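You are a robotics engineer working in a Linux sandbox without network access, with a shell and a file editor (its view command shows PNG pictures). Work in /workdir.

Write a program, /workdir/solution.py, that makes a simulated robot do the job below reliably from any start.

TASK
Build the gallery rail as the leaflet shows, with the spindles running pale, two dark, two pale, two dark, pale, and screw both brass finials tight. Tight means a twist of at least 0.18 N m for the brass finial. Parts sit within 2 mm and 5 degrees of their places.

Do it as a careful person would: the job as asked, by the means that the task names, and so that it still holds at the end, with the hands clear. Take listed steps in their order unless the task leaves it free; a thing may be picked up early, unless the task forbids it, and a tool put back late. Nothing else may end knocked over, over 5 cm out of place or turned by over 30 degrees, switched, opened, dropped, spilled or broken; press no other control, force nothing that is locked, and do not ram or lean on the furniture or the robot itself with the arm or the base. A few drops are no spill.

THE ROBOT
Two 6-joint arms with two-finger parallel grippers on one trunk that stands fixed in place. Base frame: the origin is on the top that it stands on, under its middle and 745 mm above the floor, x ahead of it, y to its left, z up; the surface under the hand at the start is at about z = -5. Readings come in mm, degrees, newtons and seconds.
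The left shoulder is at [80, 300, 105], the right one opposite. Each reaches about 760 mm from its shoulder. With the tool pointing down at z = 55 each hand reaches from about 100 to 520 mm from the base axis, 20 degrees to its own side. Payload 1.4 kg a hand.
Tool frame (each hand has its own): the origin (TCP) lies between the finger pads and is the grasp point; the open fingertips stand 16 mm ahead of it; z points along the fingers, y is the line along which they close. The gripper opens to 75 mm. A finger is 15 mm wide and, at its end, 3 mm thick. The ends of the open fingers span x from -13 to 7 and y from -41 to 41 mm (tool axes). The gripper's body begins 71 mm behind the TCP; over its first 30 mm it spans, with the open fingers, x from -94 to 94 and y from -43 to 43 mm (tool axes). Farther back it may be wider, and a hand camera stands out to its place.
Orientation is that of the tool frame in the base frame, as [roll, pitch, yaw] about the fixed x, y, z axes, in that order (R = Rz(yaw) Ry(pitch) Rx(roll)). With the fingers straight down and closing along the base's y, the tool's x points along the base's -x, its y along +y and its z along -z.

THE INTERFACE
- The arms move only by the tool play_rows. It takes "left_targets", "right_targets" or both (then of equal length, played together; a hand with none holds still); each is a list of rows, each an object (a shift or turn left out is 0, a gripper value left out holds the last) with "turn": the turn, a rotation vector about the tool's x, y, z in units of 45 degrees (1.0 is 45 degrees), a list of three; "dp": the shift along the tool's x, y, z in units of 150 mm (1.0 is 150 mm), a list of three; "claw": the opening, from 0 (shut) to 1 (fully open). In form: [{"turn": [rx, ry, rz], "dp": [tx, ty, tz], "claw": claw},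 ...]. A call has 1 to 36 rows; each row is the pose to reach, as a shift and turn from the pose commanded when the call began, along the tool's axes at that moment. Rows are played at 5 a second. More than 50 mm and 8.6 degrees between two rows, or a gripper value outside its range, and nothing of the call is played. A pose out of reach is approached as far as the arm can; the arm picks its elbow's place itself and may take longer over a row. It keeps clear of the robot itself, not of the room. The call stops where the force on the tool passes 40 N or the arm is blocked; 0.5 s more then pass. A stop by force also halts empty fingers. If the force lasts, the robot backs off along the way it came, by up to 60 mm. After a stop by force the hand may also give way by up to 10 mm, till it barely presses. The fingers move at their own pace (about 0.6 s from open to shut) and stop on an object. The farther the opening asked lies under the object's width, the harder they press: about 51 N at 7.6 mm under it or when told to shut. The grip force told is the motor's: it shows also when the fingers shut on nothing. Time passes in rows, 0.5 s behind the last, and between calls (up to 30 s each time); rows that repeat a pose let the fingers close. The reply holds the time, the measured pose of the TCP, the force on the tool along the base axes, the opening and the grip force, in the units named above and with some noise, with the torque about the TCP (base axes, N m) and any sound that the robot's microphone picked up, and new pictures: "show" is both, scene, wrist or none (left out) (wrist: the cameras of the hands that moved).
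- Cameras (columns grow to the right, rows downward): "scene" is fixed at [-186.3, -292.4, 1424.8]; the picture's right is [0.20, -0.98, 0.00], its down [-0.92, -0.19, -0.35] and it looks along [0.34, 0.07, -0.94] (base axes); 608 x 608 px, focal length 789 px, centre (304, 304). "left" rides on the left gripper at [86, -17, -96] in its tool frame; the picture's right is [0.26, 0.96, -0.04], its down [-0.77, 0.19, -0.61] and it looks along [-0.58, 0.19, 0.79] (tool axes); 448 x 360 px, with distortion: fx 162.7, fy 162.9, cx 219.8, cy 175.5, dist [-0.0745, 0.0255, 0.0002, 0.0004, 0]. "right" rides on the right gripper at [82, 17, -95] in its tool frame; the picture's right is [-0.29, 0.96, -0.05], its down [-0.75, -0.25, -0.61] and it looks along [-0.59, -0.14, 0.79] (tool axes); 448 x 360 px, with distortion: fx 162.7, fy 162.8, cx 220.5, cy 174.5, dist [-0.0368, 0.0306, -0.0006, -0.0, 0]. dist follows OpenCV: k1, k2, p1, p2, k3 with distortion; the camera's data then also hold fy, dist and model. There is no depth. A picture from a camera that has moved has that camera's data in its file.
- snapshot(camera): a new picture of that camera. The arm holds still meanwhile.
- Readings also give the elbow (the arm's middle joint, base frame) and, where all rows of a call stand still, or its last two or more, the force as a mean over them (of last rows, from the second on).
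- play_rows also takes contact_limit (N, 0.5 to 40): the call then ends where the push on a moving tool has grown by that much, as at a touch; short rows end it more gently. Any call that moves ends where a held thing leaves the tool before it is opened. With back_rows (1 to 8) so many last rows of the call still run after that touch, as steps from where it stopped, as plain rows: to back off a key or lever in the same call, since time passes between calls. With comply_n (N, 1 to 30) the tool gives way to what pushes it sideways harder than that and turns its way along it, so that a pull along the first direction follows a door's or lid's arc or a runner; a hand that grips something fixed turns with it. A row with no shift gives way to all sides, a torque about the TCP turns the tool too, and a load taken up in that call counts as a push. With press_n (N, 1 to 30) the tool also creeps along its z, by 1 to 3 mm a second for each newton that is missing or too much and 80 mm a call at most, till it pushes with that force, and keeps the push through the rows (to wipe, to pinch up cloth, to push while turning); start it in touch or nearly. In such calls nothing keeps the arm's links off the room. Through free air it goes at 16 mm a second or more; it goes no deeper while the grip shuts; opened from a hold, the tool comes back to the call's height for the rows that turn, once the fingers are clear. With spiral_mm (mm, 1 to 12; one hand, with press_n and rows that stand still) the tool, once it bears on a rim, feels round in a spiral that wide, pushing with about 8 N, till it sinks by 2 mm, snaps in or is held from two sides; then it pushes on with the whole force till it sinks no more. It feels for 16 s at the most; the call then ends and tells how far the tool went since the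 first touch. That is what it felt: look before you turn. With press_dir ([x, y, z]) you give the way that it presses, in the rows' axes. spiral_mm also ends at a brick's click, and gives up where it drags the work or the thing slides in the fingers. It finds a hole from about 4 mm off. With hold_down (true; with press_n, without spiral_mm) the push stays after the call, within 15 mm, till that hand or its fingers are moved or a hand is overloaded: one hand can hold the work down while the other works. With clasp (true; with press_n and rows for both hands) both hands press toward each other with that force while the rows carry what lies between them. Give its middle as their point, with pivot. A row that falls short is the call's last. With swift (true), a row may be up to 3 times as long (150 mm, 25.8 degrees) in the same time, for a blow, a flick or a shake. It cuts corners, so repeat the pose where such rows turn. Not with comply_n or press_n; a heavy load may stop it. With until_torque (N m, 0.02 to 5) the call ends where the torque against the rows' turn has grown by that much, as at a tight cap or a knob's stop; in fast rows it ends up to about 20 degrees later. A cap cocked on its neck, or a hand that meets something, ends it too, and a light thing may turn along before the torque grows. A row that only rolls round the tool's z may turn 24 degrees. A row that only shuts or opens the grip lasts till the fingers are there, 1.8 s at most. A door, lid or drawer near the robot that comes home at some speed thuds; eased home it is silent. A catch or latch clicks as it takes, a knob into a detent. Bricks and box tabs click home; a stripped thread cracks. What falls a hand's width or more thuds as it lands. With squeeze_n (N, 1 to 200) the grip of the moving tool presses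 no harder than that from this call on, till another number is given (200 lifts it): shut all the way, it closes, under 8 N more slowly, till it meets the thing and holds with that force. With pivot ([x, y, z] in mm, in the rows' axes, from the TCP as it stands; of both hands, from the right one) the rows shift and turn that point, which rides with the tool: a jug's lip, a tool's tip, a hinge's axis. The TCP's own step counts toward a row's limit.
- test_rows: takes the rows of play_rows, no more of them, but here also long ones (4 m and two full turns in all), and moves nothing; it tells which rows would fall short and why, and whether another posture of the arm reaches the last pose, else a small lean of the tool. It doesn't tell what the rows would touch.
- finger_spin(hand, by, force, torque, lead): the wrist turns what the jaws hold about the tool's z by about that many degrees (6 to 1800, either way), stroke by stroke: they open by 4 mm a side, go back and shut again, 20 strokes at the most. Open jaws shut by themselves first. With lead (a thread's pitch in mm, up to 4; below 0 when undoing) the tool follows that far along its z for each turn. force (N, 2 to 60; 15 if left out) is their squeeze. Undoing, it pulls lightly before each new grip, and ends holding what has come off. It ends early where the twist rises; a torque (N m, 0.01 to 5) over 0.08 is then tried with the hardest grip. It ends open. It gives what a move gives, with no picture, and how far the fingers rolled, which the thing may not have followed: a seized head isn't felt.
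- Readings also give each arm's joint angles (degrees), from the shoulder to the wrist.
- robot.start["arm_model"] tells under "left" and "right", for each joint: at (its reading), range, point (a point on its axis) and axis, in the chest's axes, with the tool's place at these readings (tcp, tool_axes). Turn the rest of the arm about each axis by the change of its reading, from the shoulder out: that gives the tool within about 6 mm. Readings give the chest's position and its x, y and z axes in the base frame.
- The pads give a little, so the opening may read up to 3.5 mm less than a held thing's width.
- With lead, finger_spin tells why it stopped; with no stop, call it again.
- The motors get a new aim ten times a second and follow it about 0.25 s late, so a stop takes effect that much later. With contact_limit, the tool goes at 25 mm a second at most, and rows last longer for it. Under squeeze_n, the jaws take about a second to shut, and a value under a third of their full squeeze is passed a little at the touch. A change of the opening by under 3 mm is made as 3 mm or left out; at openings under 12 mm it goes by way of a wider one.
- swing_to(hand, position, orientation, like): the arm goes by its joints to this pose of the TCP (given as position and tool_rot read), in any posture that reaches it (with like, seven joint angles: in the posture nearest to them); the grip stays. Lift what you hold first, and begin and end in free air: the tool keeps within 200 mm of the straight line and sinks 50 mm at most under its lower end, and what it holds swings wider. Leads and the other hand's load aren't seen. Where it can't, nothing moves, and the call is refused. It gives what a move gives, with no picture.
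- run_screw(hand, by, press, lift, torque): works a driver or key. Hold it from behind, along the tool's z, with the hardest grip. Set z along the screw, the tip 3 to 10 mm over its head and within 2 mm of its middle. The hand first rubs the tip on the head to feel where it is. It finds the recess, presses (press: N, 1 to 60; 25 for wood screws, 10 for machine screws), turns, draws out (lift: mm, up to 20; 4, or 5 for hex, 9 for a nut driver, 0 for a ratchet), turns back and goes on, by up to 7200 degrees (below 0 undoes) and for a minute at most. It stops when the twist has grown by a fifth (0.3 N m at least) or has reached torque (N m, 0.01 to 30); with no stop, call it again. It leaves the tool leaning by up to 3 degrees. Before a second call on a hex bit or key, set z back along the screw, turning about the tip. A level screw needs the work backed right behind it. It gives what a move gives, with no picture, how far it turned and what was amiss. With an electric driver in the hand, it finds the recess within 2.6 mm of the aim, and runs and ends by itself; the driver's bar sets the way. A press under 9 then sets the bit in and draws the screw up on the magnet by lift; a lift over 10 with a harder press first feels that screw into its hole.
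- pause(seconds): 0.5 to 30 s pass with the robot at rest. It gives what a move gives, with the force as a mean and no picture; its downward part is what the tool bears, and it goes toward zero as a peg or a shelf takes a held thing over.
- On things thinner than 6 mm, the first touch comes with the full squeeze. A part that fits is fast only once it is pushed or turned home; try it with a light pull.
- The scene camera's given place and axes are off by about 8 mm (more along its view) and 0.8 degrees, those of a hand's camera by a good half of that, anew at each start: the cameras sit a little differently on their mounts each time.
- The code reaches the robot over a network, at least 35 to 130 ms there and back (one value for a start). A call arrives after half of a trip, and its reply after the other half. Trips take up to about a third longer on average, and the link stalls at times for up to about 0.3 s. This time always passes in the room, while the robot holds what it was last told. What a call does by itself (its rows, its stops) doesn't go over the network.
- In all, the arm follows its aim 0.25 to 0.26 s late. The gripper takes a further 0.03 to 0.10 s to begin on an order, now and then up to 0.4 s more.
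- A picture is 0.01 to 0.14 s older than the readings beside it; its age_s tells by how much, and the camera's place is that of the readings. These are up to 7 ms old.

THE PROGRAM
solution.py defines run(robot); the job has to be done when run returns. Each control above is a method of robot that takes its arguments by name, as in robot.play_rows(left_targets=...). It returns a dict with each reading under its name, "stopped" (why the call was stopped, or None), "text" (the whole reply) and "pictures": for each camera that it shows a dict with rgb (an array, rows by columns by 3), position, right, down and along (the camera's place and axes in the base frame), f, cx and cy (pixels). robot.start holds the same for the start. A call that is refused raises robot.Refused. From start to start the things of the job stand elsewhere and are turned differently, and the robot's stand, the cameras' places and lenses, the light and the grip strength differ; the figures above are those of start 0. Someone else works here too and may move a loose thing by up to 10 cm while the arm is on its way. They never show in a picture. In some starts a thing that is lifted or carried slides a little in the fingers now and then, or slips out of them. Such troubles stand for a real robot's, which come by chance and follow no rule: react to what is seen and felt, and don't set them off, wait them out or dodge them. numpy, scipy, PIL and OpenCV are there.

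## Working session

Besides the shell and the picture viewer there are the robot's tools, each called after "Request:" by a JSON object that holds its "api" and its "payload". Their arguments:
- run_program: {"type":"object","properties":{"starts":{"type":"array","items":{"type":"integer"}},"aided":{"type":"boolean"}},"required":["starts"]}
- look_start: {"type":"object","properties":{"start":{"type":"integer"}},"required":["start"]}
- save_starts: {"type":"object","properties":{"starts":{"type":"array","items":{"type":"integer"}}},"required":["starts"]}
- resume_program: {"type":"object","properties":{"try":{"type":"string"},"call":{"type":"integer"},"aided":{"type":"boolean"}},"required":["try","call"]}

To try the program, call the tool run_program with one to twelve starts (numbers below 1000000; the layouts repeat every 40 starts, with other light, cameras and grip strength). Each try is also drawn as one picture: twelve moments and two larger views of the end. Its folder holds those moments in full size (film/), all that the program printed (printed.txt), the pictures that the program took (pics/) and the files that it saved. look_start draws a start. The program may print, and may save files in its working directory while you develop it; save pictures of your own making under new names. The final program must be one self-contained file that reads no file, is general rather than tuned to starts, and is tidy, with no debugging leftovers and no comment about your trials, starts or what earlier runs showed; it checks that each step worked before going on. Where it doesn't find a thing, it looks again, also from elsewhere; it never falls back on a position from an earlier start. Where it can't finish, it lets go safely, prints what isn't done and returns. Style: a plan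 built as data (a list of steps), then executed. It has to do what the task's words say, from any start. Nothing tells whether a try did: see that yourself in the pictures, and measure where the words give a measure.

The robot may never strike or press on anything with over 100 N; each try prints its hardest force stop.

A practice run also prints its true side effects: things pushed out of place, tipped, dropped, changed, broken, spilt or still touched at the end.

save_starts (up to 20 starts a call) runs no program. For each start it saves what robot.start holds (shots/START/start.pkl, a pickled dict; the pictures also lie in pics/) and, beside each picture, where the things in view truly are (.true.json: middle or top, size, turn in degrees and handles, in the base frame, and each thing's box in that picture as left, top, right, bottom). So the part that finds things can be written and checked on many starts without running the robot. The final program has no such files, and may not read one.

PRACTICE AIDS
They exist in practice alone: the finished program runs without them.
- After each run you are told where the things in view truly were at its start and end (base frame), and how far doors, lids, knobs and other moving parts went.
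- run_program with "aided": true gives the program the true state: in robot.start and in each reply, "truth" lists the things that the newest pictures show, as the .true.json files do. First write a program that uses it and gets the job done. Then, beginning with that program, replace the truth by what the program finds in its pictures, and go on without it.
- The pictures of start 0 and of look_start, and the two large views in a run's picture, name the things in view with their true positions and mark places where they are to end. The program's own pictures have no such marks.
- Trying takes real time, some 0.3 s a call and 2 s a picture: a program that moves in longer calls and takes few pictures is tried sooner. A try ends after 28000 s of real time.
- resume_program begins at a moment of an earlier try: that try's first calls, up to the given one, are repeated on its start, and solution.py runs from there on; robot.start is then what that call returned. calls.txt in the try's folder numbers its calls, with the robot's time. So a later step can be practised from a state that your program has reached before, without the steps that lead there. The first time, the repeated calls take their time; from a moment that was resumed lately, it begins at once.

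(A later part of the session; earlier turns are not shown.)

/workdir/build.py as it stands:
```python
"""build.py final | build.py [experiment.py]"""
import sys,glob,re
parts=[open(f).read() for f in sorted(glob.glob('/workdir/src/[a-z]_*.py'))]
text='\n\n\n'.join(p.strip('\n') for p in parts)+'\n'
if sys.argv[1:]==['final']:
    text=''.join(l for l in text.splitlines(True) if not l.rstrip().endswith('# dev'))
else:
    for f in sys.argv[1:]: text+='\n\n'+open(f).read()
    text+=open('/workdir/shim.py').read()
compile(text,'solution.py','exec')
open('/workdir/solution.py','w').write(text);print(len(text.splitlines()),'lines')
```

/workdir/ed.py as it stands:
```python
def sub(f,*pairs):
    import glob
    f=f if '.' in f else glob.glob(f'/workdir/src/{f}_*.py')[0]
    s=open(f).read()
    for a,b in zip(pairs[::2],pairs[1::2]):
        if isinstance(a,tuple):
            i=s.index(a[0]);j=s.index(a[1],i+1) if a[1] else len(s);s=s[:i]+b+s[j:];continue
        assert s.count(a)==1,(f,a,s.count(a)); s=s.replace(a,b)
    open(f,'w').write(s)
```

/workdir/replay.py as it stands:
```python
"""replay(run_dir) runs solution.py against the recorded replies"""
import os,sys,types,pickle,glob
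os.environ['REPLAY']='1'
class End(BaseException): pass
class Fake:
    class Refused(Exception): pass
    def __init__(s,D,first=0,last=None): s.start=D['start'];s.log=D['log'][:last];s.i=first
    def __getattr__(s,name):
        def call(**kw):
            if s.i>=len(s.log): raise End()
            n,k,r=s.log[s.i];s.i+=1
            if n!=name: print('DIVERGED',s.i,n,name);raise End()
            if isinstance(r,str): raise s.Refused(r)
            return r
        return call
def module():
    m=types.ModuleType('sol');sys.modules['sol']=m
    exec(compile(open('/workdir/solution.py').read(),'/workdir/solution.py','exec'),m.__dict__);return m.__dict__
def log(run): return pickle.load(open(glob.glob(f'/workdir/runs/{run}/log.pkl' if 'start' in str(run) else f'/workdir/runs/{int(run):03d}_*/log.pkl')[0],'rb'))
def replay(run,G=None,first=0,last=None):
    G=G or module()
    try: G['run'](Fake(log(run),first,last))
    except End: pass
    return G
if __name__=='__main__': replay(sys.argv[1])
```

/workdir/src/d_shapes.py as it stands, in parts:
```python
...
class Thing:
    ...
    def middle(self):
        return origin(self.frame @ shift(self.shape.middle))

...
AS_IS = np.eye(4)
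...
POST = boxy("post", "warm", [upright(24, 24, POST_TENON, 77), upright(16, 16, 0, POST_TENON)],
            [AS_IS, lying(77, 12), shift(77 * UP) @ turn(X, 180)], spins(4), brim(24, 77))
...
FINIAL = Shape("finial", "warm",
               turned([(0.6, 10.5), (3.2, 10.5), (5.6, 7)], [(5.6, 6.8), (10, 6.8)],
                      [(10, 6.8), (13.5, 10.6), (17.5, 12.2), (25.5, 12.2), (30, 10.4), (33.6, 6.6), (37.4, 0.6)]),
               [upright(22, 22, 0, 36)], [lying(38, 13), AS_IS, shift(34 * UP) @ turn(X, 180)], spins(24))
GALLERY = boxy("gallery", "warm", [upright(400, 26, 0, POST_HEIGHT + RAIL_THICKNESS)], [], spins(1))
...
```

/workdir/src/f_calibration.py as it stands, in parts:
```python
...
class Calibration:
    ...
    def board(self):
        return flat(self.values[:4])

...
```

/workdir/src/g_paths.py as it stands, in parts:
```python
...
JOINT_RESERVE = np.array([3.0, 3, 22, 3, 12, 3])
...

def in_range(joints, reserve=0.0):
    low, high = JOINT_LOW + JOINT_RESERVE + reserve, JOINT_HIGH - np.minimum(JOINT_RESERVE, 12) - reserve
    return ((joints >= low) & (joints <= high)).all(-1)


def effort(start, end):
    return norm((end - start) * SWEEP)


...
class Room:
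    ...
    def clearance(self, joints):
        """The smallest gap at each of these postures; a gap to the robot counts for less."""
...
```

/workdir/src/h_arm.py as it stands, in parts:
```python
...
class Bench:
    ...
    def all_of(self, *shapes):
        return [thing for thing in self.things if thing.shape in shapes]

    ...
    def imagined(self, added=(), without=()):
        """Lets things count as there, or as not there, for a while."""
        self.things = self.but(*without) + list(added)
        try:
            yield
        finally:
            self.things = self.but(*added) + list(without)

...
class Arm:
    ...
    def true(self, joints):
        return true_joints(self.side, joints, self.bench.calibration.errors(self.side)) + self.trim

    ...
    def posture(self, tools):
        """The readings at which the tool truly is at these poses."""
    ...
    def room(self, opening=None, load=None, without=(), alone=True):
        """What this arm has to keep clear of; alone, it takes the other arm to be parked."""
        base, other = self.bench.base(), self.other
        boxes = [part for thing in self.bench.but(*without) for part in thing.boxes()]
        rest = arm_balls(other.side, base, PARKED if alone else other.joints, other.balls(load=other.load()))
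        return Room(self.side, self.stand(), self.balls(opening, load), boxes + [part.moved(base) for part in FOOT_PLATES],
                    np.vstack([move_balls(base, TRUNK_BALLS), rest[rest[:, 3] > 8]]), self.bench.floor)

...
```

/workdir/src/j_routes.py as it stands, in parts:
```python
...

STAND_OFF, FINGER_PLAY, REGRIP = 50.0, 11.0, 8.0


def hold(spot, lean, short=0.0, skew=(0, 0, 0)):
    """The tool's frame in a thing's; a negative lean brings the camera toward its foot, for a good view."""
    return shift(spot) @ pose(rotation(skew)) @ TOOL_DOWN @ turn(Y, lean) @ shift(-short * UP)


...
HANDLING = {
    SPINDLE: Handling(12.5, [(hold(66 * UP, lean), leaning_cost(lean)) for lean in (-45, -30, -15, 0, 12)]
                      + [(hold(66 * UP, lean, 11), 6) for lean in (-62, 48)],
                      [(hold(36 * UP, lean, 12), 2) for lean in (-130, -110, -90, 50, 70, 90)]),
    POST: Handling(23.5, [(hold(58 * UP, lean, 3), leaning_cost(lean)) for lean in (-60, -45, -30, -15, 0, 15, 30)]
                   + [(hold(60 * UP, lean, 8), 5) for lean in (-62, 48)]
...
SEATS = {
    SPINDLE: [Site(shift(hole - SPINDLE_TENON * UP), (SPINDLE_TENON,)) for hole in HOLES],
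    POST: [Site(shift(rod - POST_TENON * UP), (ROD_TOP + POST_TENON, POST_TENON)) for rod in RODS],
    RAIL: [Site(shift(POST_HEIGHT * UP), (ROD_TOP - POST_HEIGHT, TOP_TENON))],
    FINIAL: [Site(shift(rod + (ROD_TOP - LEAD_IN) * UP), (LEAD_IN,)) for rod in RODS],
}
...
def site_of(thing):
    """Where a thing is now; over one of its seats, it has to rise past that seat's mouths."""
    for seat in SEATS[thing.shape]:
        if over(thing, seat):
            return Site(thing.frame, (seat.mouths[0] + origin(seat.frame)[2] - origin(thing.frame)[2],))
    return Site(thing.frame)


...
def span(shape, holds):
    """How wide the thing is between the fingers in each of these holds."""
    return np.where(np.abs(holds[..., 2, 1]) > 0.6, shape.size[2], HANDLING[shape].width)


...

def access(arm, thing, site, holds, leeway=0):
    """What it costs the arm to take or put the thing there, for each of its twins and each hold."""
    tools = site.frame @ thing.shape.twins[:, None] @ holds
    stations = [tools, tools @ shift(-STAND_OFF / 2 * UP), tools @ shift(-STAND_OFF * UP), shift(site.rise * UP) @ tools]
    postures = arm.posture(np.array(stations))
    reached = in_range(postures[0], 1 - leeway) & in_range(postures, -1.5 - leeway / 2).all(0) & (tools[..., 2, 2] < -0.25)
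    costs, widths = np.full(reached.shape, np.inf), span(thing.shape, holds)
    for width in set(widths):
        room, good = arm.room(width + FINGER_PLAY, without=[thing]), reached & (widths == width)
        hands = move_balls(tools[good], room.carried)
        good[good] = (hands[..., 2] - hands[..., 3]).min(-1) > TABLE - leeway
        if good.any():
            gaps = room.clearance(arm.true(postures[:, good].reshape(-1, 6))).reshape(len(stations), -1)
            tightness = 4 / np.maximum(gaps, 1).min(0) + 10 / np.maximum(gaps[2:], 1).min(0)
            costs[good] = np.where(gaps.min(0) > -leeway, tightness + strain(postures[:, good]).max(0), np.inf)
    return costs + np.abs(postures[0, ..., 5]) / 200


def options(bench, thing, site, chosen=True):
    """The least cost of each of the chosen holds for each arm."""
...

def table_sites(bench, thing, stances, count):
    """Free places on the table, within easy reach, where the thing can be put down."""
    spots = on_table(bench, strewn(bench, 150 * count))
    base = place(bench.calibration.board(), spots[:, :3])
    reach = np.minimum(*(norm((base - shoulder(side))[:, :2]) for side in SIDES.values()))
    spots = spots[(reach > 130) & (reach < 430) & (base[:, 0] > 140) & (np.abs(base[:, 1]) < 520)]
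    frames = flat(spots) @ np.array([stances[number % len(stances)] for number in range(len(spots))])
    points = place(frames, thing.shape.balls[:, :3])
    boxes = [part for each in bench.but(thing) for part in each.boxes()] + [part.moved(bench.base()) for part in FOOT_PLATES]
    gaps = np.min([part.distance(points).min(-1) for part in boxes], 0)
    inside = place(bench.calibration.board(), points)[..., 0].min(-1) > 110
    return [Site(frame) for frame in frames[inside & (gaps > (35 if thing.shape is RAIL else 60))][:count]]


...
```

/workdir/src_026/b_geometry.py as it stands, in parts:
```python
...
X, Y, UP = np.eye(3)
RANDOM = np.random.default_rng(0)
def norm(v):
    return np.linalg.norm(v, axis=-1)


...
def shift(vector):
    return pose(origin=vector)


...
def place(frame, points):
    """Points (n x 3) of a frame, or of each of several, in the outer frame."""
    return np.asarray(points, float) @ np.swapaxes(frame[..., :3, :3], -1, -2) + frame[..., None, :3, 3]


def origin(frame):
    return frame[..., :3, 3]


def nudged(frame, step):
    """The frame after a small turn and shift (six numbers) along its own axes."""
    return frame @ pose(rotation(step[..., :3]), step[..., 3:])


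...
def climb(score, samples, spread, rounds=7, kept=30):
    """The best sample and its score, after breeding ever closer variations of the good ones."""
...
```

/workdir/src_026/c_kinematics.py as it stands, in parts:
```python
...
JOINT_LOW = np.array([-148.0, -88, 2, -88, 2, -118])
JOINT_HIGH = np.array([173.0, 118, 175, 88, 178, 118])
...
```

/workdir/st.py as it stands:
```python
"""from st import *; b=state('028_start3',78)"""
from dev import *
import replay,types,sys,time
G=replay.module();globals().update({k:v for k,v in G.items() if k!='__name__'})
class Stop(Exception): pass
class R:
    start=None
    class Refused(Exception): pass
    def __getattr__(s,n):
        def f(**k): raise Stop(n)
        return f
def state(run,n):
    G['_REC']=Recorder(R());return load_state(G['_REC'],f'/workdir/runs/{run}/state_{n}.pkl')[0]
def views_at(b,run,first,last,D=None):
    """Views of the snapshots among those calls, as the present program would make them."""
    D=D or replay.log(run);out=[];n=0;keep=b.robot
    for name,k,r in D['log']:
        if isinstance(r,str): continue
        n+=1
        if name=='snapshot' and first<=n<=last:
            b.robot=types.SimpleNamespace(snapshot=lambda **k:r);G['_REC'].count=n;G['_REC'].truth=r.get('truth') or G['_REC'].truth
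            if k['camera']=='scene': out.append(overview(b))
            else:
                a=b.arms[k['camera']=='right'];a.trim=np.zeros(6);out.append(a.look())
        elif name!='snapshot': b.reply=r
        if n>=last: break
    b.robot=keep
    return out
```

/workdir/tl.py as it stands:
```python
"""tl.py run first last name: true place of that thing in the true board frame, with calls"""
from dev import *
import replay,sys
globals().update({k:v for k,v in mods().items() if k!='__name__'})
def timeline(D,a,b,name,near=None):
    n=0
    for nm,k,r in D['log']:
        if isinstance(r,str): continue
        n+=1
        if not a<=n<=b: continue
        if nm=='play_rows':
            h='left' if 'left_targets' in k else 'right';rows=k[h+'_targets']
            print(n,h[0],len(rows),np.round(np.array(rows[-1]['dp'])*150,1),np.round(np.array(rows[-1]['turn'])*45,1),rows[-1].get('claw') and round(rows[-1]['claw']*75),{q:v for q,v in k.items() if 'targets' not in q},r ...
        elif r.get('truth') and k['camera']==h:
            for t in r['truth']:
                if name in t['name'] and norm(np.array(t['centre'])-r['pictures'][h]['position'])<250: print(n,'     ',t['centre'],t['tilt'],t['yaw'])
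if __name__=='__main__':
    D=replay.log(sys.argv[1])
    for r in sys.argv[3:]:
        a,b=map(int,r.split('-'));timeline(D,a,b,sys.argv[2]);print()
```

```bash
cd /workdir && cat > t13.py <<'E'
from st import *
def sh(c): return [{i:round(x) for i,x in enumerate(r) if np.isfinite(x)} for r in c]
for run,n,shape in (('033_start1',74,FINIAL),('033_start1',493,FINIAL),('033_start5',73,FINIAL),('033_start5',569,FINIAL),('033_start20',140,POST),('033_start31',269,POST)):
    b=state(run,n);print(run,n)
    for p in b.all_of(shape):
        if origin(p.frame)[2]>50: continue
        print('  ',p.middle().round(),p.frame[:3,2].round(2),place(b.calibration.board(),[p.middle()]).round(),str(sh(options(b,p,site_of(p))))[:200])
        if n<100:
            with b.imagined(added=[Thing(GALLERY, AS_IS)]): print('      G',str(sh(options(b,p,site_of(p))))[:200])
    print('   there',sh(options(b,p,SEATS[shape][1])))
E
python t13.py
```

```text
033_start1 74
   [235.  28. -15.] [0.47 0.88 0.  ] [[ 216. -392.   12.]] [{}, {}]
      G [{}, {}]
   [326.  -1. -15.] [ 0.23 -0.97  0.  ] [[ 171. -475.   12.]] [{}, {0: 2, 1: 2, 5: 2, 6: 2, 9: 3, 10: 2, 11: 1, 12: 5, 13: 14, 14: 13, 15: 14, 25: 14, 26: 13, 27: 12, 28: 11, 29: 11, 37: 14, 38: 13, 39: 11, 40: 10, 41: 9, 42: 10, 49: 14, 50: 13, 51: 11, 52: 10, 
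      G [{}, {0: 2, 1: 2, 5: 2, 6: 2, 9: 3, 10: 2, 11: 1, 12: 5, 13: 14, 14: 13, 15: 14, 25: 14, 26: 13, 27: 12, 28: 11, 29: 11, 37: 14, 38: 13, 39: 11, 40: 10, 41: 9, 42: 10, 49: 14, 50: 13, 51: 11, 52: 10, 
   there [{0: 1, 1: 1}, {2: 3}]
033_start1 493
   [235.  28. -15.] [0.47 0.88 0.  ] [[ 216. -392.   12.]] [{}, {}]
   there [{0: 1, 1: 1}, {2: 3}]
033_start5 73
   [102. -45. -15.] [-0.26  0.97  0.  ] [[ 201. -352.   15.]] [{}, {}]
      G [{}, {}]
   [368. -60. -15.] [-0.86  0.52  0.  ] [[ 150. -612.   15.]] [{}, {0: 4, 1: 3, 6: 2, 9: 7, 10: 2, 11: 1, 12: 2, 22: 12, 23: 12, 24: 13, 33: 11, 34: 10, 35: 11, 36: 13, 45: 9, 46: 10, 47: 11, 48: 13, 56: 9, 57: 8, 58: 10, 59: 11, 60: 13, 67: 8, 68: 7, 69: 8, 70:
      G [{}, {0: 4, 1: 4, 6: 2, 9: 7, 10: 2, 11: 1, 12: 2, 22: 12, 23: 12, 24: 13, 33: 11, 34: 10, 35: 11, 36: 13, 45: 9, 46: 10, 47: 11, 48: 13, 56: 9, 57: 8, 58: 10, 59: 11, 60: 13, 67: 8, 68: 7, 69: 8, 70:
   there [{}, {1: 1, 2: 1, 4: 3, 5: 2, 6: 3}]
033_start5 569
   [102. -45. -15.] [-0.26  0.97  0.  ] [[ 201. -351.   16.]] [{}, {}]
   there [{}, {1: 1, 2: 1, 4: 3, 5: 2, 6: 3}]
033_start20 140
   [  55. -232.  -16.] [-0.99 -0.1   0.  ] [[  41. -130.   11.]] [{}, {}]
   [-180.   -0.   22.] [-0. -0.  1.] [[266. 112.  48.]] [{0: 2, 1: 2, 2: 1, 3: 1, 6: 6, 7: 3, 8: 4, 9: 6, 10: 6, 11: 6, 12: 6, 13: 7, 16: 5, 17: 5, 18: 5, 19: 5, 20: 5, 21: 5, 22: 5, 23: 5}, {0: 2, 1: 2, 2: 1, 6: 5, 7: 3, 8: 4, 9: 6, 10: 6, 15: 10, 16: 5, 
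   there [{17: 7, 18: 5, 19: 5, 20: 5, 21: 5, 22: 5, 23: 5}, {2: 3, 3: 1, 9: 7, 10: 6, 11: 6, 12: 6, 13: 7, 14: 7, 15: 7}]
033_start31 269
   [ 35.  88. -16.] [0.81 0.59 0.  ] [[ 446. -137.    6.]] [{}, {}]
   [-180.   -0.   21.] [-0. -0.  1.] [[238. -33.  44.]] [{0: 2, 1: 1, 2: 1, 3: 1, 6: 6, 7: 3, 9: 6, 10: 6, 11: 6, 12: 7, 14: 8, 15: 7, 16: 5, 17: 5, 18: 5, 19: 5, 20: 5, 21: 5, 22: 5, 23: 5}, {0: 2, 1: 1, 2: 1, 3: 1, 6: 5, 7: 3, 9: 6, 10: 6, 11: 6, 12: 6, 
   there [{}, {0: 2, 1: 2, 2: 1, 7: 3, 9: 6, 10: 6, 11: 7, 16: 5, 17: 5, 18: 5, 19: 5, 20: 5, 21: 5, 22: 5, 23: 5}]
```

```bash
cd /workdir && cat > t13.py <<'E'
from st import *
def parts(room,j):
    far=np.array([[1e4,0,0,1.]]);r=replace
    a=r(room,boxes=[],robot=far,floor=-999).clearance(j);return np.array([a,r(room,boxes=[],floor=-999).clearance(j),r(room,robot=far).clearance(j)])
for run,n,shape in (('033_start1',74,FINIAL),('033_start5',73,FINIAL),('033_start20',140,POST)):
    b=state(run,n);print(run,n);p=b.all_of(shape)[0];H=HANDLING[shape].holds
    for arm in b.arms:
        tools=(p.frame@shape.twins[:,None]@H);k=np.argwhere(tools[...,2,2]<-.25);tools=tools[tuple(k.T)];w=span(shape,H[k[:,1]])
        S=np.array([tools,tools@shift(-25*UP),tools@shift(-50*UP),shift(28*UP)@tools]);P=arm.posture(S)
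        m=np.minimum(P-JOINT_LOW,JOINT_HIGH-P);ok=m.min((0,2))>-5;res=[]
        for i in np.flatnonzero(ok):
            g=parts(arm.room(w[i]+11,without=[p]),arm.true(P[:,i])).min(1)
            res.append((min(g.min(),m[:,i].min()-3),k[i,1],g.round(1),P[0,i].round(),m[:,i].min(1).round(),tools[i,:3,2].round(2)))
        for r in sorted(res,key=lambda r:-r[0])[:4]: print('  ',arm.name,*r[1:])
E
python t13.py
```

```text
033_start1 74
   left 201 [ 84.7   3.9 -17.9] [ 77.  68.  38.  23.  69. -89.] [29. 28. 27. 29.] [ 0.77 -0.01 -0.63]
   left 21 [ 79.7  18.2 -17.9] [77. 71. 32. 18. 87. 18.] [30. 47. 58. 18.] [ 0.77  0.32 -0.55]
   left 20 [ 88.5 -17.7 -18.3] [77. 64. 51.  1. 91. 38.] [49. 61. 68. 45.] [ 0.78  0.4  -0.48]
   left 214 [ 83.4  -7.3 -19.3] [ 77.  69.  36.  21.  73. -69.] [34. 48. 48. 26.] [ 0.79  0.05 -0.61]
   right 33 [ 0.3  0.3 -0.7] [-53. -40. 159.  34.  76.  31.] [16. 19. 23. 22.] [ 0.11  0.52 -0.85]
   right 65 [11.8 11.8 -1.1] [-51.  -2. 134.  56.  62. -40.] [32. 25. 18. 25.] [-0.44  0.23 -0.87]
   right 45 [-1.2 -1.2 -1.2] [-58. -24. 151.  39.  69.  23.] [24. 28. 32. 29.] [-0.08  0.44 -0.89]
   right 39 [44.9 44.9 -1.5] [-68.  -4. 142.  59.  41. -89.] [29. 20. 11. 21.] [-0.58  0.54 -0.62]
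033_start5 73
   left 24 [83.   0.8 -8.5] [ 81.  65.  37.  26. 100.   8.] [35. 47. 55. 25.] [ 0.64  0.37 -0.67]
   left 35 [85.3 -9.7 -6.2] [ 81.  64.  41.  24. 107.  23.] [39. 49. 57. 31.] [ 0.6   0.46 -0.65]
   left 48 [91.3 12.1 -9.8] [79. 57. 56.  9. 94. 10.] [54. 64. 71. 50.] [ 0.74  0.31 -0.59]
   left 69 [ 93.9  -8.6 -10. ] [ 73.  54.  72. -10.  83.  54.] [64. 64. 64. 64.] [ 0.84  0.22 -0.5 ]
   right 188 [ 5.8  5.8 -0.4] [-64.  -1. 143.  66.  68.  93.] [22. 16. 10. 15.] [-0.57  0.06 -0.82]
   right 30 [ 2.8  2.8 -0.9] [-54. -22. 150.  55.  48. -72.] [25. 23. 15. 25.] [-0.49  0.46 -0.74]
   right 176 [-0.1 -0.1 -1.7] [-46. -17. 144.  64.  81. 112.] [6. 7. 8. 6.] [-0.25 -0.07 -0.97]
   right 29 [ 0.3  0.3 -2.4] [-46. -32. 152.  54.  54. -80.] [23. 24. 16. 26.] [-0.42  0.42 -0.81]
033_start20 140
   left 29 [ 69.3 -14.2   4. ] [92. 49. 60. 71. 95.  9.] [17. 11.  5. 10.] [-0.  0. -1.]
   left 28 [115.3 -49.9   2.7] [93. 29. 94. 38. 99.  9.] [50. 46. 42. 45.] [ 0.34  0.04 -0.94]
   left 8 [121.  -53.2   2.2] [ 96.  11. 127.   0. 104.   8.] [48. 46. 45. 51.] [ 0.67  0.07 -0.74]
   left 27 [120.1 -62.    2.2] [ 95.  15. 121.   5. 103.   8.] [54. 53. 52. 58.] [ 0.64  0.07 -0.77]
   right 26 [-13.5 -19.1 -13.5] [ 93.  -6. 136.  50.  89.  -1.] [38. 32. 26. 31.] [ 0.  0. -1.]
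   right 25 [-56.7 -56.7 -56.7] [ 93. -29. 151.  37.  88.  -1.] [24. 28. 32. 30.] [-0.34 -0.04 -0.94]
   right 16 [ 30.3 -61.9   6.9] [ 94.  25. 110.  71.  89.  -1.] [17. 11.  6. 11.] [ 0.44  0.05 -0.9 ]
   right 17 [ 30.2 -63.2   6.9] [ 94.  26. 109.  72.  89.  -1.] [16. 10.  4. 10.] [ 0.47  0.05 -0.88]
```

```bash
cd /workdir && cat plantest.py; python - <<'E'
from ed import sub
sub('j',("def access(","    costs, widths"),'''def approach(arm, tools, rise):
    """The postures at these tool poses, on the way to them, and after lifting."""
    return arm.posture(np.array([tools, tools @ shift(-STAND_OFF / 2 * UP), tools @ shift(-STAND_OFF * UP), shift(rise * UP) @ tools]))


def access(arm, thing, site, holds, leeway=0):
    """What it costs the arm to take or put the thing there, for each of its twins and each hold."""
    tools = site.frame @ thing.shape.twins[:, None] @ holds
    postures = approach(arm, tools, site.rise)
    reached = in_range(postures[0], 1 - leeway) & in_range(postures, -1.5 - leeway / 2).all(0) & (tools[..., 2, 2] < -0.25)
''',".reshape(len(stations), -1)",".reshape(len(postures), -1)",
"def table_sites(",'''def improvise(arm, thing):
    """How much room there is at best for a variation of one of the holds, and that hold."""
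    holds = (thing.shape.twins[:, None] @ HANDLING[thing.shape].holds).reshape(-1, 4, 4)
    holds = holds[(thing.frame @ holds)[:, 2, 2] < -0.25]
    widths, rise = span(thing.shape, holds), site_of(thing).rise
    rooms = {width: arm.room(width + FINGER_PLAY, without=[thing]) for width in set(widths)}

    def varied(samples):
        return nudged(holds[samples[..., 0].astype(int)], np.clip(samples[..., 1:], -1, 1) * VARIATION)

    def score(samples):
        tools = thing.frame @ varied(samples)
        postures = approach(arm, tools, rise)
        spare = np.minimum(2 * joint_room(postures).min(0) + 3, -30 * (tools[:, 2, 2] + 0.3))
        for width, room in rooms.items():
            if (chosen := (spare > -25) & (widths[samples[:, 0].astype(int)] == width)).any():
                gaps = room.clearance(arm.true(postures[:, chosen].reshape(-1, 6))).reshape(len(postures), -1)
                spare[chosen] = np.maximum(np.minimum(spare[chosen], gaps.min(0)), -25)
        return spare - norm(samples[:, 1:]) ** 2 / 2

    starts = RANDOM.permutation(max(len(holds), 1000))[:2500] % len(holds)
    spread = np.append(0, np.full(6, 0.5))
    sample, spare = climb(score, RANDOM.normal(size=(len(starts), 7)) * spread + np.outer(starts, spread == 0), spread)
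    return spare, varied(sample)


def table_sites(''',
"STAND_OFF, FINGER_PLAY, REGRIP = 50.0, 11.0, 8.0\n","STAND_OFF, FINGER_PLAY, REGRIP = 50.0, 11.0, 8.0\nVARIATION = np.array([12, 15, 14, 6, 3.5, 2])       # how far a hold may be varied where nothing else will do\n")
sub('g',("def in_range","def effort"),'''def joint_room(joints):
    """How many degrees the joints have left before one of them is into its reserve."""
    return np.minimum(joints - JOINT_LOW - JOINT_RESERVE, JOINT_HIGH - np.minimum(JOINT_RESERVE, 12) - joints).min(-1)


def in_range(joints, reserve=0.0):
    return joint_room(joints) >= reserve


''')
E
python build.py; cat > t13.py <<'E'
from st import *
for run,n,shape in (('033_start1',74,FINIAL),('033_start5',73,FINIAL),('033_start20',140,POST),('033_start31',269,POST)):
    b=state(run,n);p=b.all_of(shape)[0]
    for arm in b.arms:
        t=time.time();s,h=improvise(arm,p);print(run,arm.name,round(s,1),round(time.time()-t,1),access(arm,p,site_of(p),h[None],4).min(),h[2,1].round(2),arm.posture(p.frame@h).round())
E
python t13.py
```

```text
from dev import *
import json,types,sys,time
globals().update({k:v for k,v in mods().items() if k!='__name__'})
LOG=[]
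sys.modules['sol'].trace=lambda *a:LOG.append(a);sys.modules['sol'].seen=lambda v:0
DB=pickle.load(open('db.pkl','rb'))
def world(s):
    st=pickle.load(open(f'shots/{s}/start.pkl','rb'));b=Bench(types.SimpleNamespace(start=st));b.calibration.values[:4]=DB[s]['board']
    b.things=[Thing(BOARD,AS_IS),Thing(CLAMPS,AS_IS)]+[Thing(ROD,shift(r)) for r in RODS];z=DB[s]['board'][2]-28
    for t in DB[s]['things']:
        n=t['name'];c=np.array(t['centre']);F=b.base()@flat([c[0],c[1],z,t['yaw']])
        if n=='spindle block':
            b.things+=[Thing(SPINDLE_BLOCK,F)]+[Thing(SPINDLE,F@shift(h)) for h in BLOCK_HOLES]
        if n=='top rail': b.things.append(Thing(RAIL,F))
        if n=='gallery post': b.things.append(Thing(POST,F@POST.stances[t['tilt']>45]))
        if n=='brass finial': b.things.append(Thing(FINIAL,F@FINIAL.stances[0]))
        if n=='post block': b.things.append(Thing(POST_BLOCK,F@POST_BLOCK.stances[0 if t['tilt']<45 else 1]))
        if 'leaflet' in n: b.things.append(Thing(LEAFLET,F@shift((0,-96,0))@LEAFLET.stances[0]))
    b.floor=TABLE;p=st['pictures']['scene'];b.scene=View(p,b.base()@camera_pose(p));b.blank_robot(b.scene)
    return b
def bring(b,t,goal):
    out=''
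    for k in range(4):
        try: arm,h,site=route(b,t,options(b,t,site_of(t)),goal)
        except Trouble:
            out+='FAIL'+'s'*(not np.isfinite(options(b,t,site_of(t)).min()))+'g'*(not np.isfinite(options(b,t,goal).min()));t.frame=goal.frame;break
        l=LOG[-1]
        out+=f'{l[3][0]}{l[4]}'+('!' if HANDLING[t.shape].costs[l[4]]>=8 else '')+(f'({l[2]:.0f})' if l[2]>9 and site is goal else '')+('' if site is goal else '>');t.frame=site.frame
        if site is goal: break
    return out
if __name__=='__main__':
  for s in (map(int,sys.argv[1:]) if sys.argv[1:] else range(40)):
    t0=time.time();b=world(s);o=[]
    G=Thing(boxy('g','any',[upright(400,26,0,76)],[],spins(1)),AS_IS)
    for t in b.all_of(FINIAL):
        now=options(b,t,site_of(t));b.things.append(G);later=options(b,t,site_of(t))
        if later.min()>now.min()+3:
            try: arm,h,site=route(b,t,now,SEATS[FINIAL][0],False);t.frame=site.frame;o.append(f'early{LOG[-1][4]}({now.min():.0f})')
            except Trouble: o.append('earlyFAIL')
        b.things.remove(G)
    for shape in (POST,SPINDLE,RAIL,FINIAL):
        for t,seat in zip(sorted(b.all_of(shape),key=lambda t:t.frame[0,3]),SEATS[shape]):
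            r=bring(b,t,seat)
            if shape is not SPINDLE or len(r)>2: o.append(r)
        o.append('|')
    print(s,' '.join(o),f'{time.time()-t0:.0f}s',flush=True)
2360 lines
033_start1 left -12.0 2.9 inf 0.4 [76. 69. 35. 15. 87. 26.]
033_start1 right 3.4 5.0 7.692602513519639 0.65 [-68. -16. 150.  54.  67. 114.]
033_start5 left -5.3 3.1 inf 0.69 [75. 63. 44. 23. 87. 40.]
033_start5 right 3.5 5.1 3.035525013395547 0.4 [-58. -17. 148.  61.  75.  91.]
033_start20 left 2.8 3.0 3.286069546884003 -0.24 [91. 47. 62. 68. 90. -5.]
033_start20 right -6.7 3.6 inf 0.29 [101. -20. 145.  42. 101.  21.]
033_start31 left -9.9 2.7 inf -0.17 [ 53.  49.  65.  29. 113.  47.]
033_start31 right -9.0 3.1 inf -0.25 [19. 41. 74. 59. 87. 14.]
```

```bash
cd /workdir && python tl.py 033_start31 post 76-80 | cut -c1-150; python tl.py 033_start5 xx 426-430 486-490| cut -c1-150; python tl.py 028_start14 xx 477-481| cut -c1-150; python - <<'E'
import replay
for run,ns in (('033_start31',[79]),('033_start5',[429,489])):
    D=replay.log(run)
    for n in ns: print([l[:150] for l in D['log'][n-1][2]['text'].splitlines() if not l.startswith(('left','chest','truth','right_j','right_e','right_t'))], D['log'][n-2][2]['clock'])
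E
```

```text
76 r 1 [-0.6  0.6  0.4] [ 0.1  0.  -0. ] None {} [422.0, -477.1, 52.9] 47.0 
77 r 3 [0. 0. 0.] [0. 0. 0.] 0.0 {} [420.9, -477.0, 51.8] 23.2 
78 r 3 [ -6.5   0.  -26.7] [-0.1  0.1  0. ] None {} [420.6, -476.3, 72.9] 23.2 
79 r 15 [  67.8  458.5 -127.7] [ -8.5   0.2 -33.2] None {} [284.1, -67.3, 191.6] 0.0 stopped in row
80 r 5 [-26.4  11.7  45.1] [-12.8 -11.5  26.7] 75 {} [304.9, -32.0, 155.1] 75.0 

426 r 1 [-0.7  0.2 -0.1] [ 0.  0. -0.] None {} [440.1, -186.4, 16.7] 49.0 
427 r 3 [0. 0. 0.] [0. 0. 0.] 0.0 {} [439.8, -186.5, 15.6] 25.7 
428 r 3 [  0.   -0.4 -27.1] [-0.1 -0.  -0. ] None {} [440.5, -187.1, 38.9] 26.2 
429 r 6 [  92.6  165.5 -104.6] [-0.5  0.1  0. ] None {} [437.3, -187.8, 47.3] 0.0 stopped in row
430 r 5 [  23.6  110.7 -150. ] [  4.5 -11.6  30.3] 75 {} [323.1, -197.3, 196.4] 75.0 

486 r 1 [0.3 0.6 0.6] [-0.1  0.  -0. ] None {} [148.6, -612.3, 23.7] 48.5 
487 r 3 [0. 0. 0.] [0. 0. 0.] 0.0 {} [148.7, -612.7, 23.6] 24.8 
488 r 3 [-14.9   0.5 -24.1] [ 0. -0. -0.] None {} [149.1, -611.4, 46.8] 26.0 
489 r 36 [ 353.  -193.9 -366.1] [-5.1 81.1 79.2] None {} [151.9, -613.3, 51.2] 0.0 stopped in row
490 r 12 [-19.7 -45.9 -97.6] [12.4 41.6 72.2] 75 {} [137.0, -555.9, 144.3] 75.0 

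477 l 1 [0.2 0.7 1.3] [-0.3 -0.  -0. ] None {} [173.4, 279.9, 18.0] 48.9 
478 l 3 [0. 0. 0.] [0. 0. 0.] 0.0 {} [172.4, 281.7, 16.7] 24.8 
479 l 3 [  0.3   6.2 -29.2] [0.  0.1 0.1] None {} [169.6, 282.2, 39.8] 25.6 
480 l 26 [  89.3 -267.6  -61.8] [ 11.3 -12.6 116.9] None {} [171.4, 280.2, 42.6] 0.0 stopped in row
481 l 3 [ -53.1  -22.9 -113.4] [  3.6 -12.2  -1.6] 75 {} [241.1, 268.9, 144.9] 74.5 

['clock: 195.1', 'right_position: [284.1, -67.3, 191.6]', 'right_contact_force: [-0.2, 0.0, 0.1]', 'right_gripper_width: 0.0', 'right_grasp_force: 37.2', "right joints allow a turn about the tool's z of: [120.0, -130.0]", 'heard: thud', 'stopped in row 14 (right hand): the held thing left the tool; the commanded pose is now the measured one'] 190.9
['clock: 578.6', 'right_position: [437.3, -187.8, 47.3]', 'right_contact_force: [-0.5, -0.6, -0.7]', 'right_gripper_width: 0.0', 'right_grasp_force: 38.4', "right joints allow a turn about the tool's z of: [180.0, -50.0]", 'stopped in row 1 (right hand): the held thing left the tool; the commanded pose is now the measured one'] 577.4
['clock: 644.5', 'right_position: [151.9, -613.3, 51.2]', 'right_contact_force: [0.6, -0.6, 0.1]', 'right_gripper_width: 0.0', 'right_grasp_force: 43.9', "right joints allow a turn about the tool's z of: [60.0, -190.0]", 'stopped in row 1 (right hand): the held thing left the tool; the commanded pose is now the measured one'] 643.3
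```

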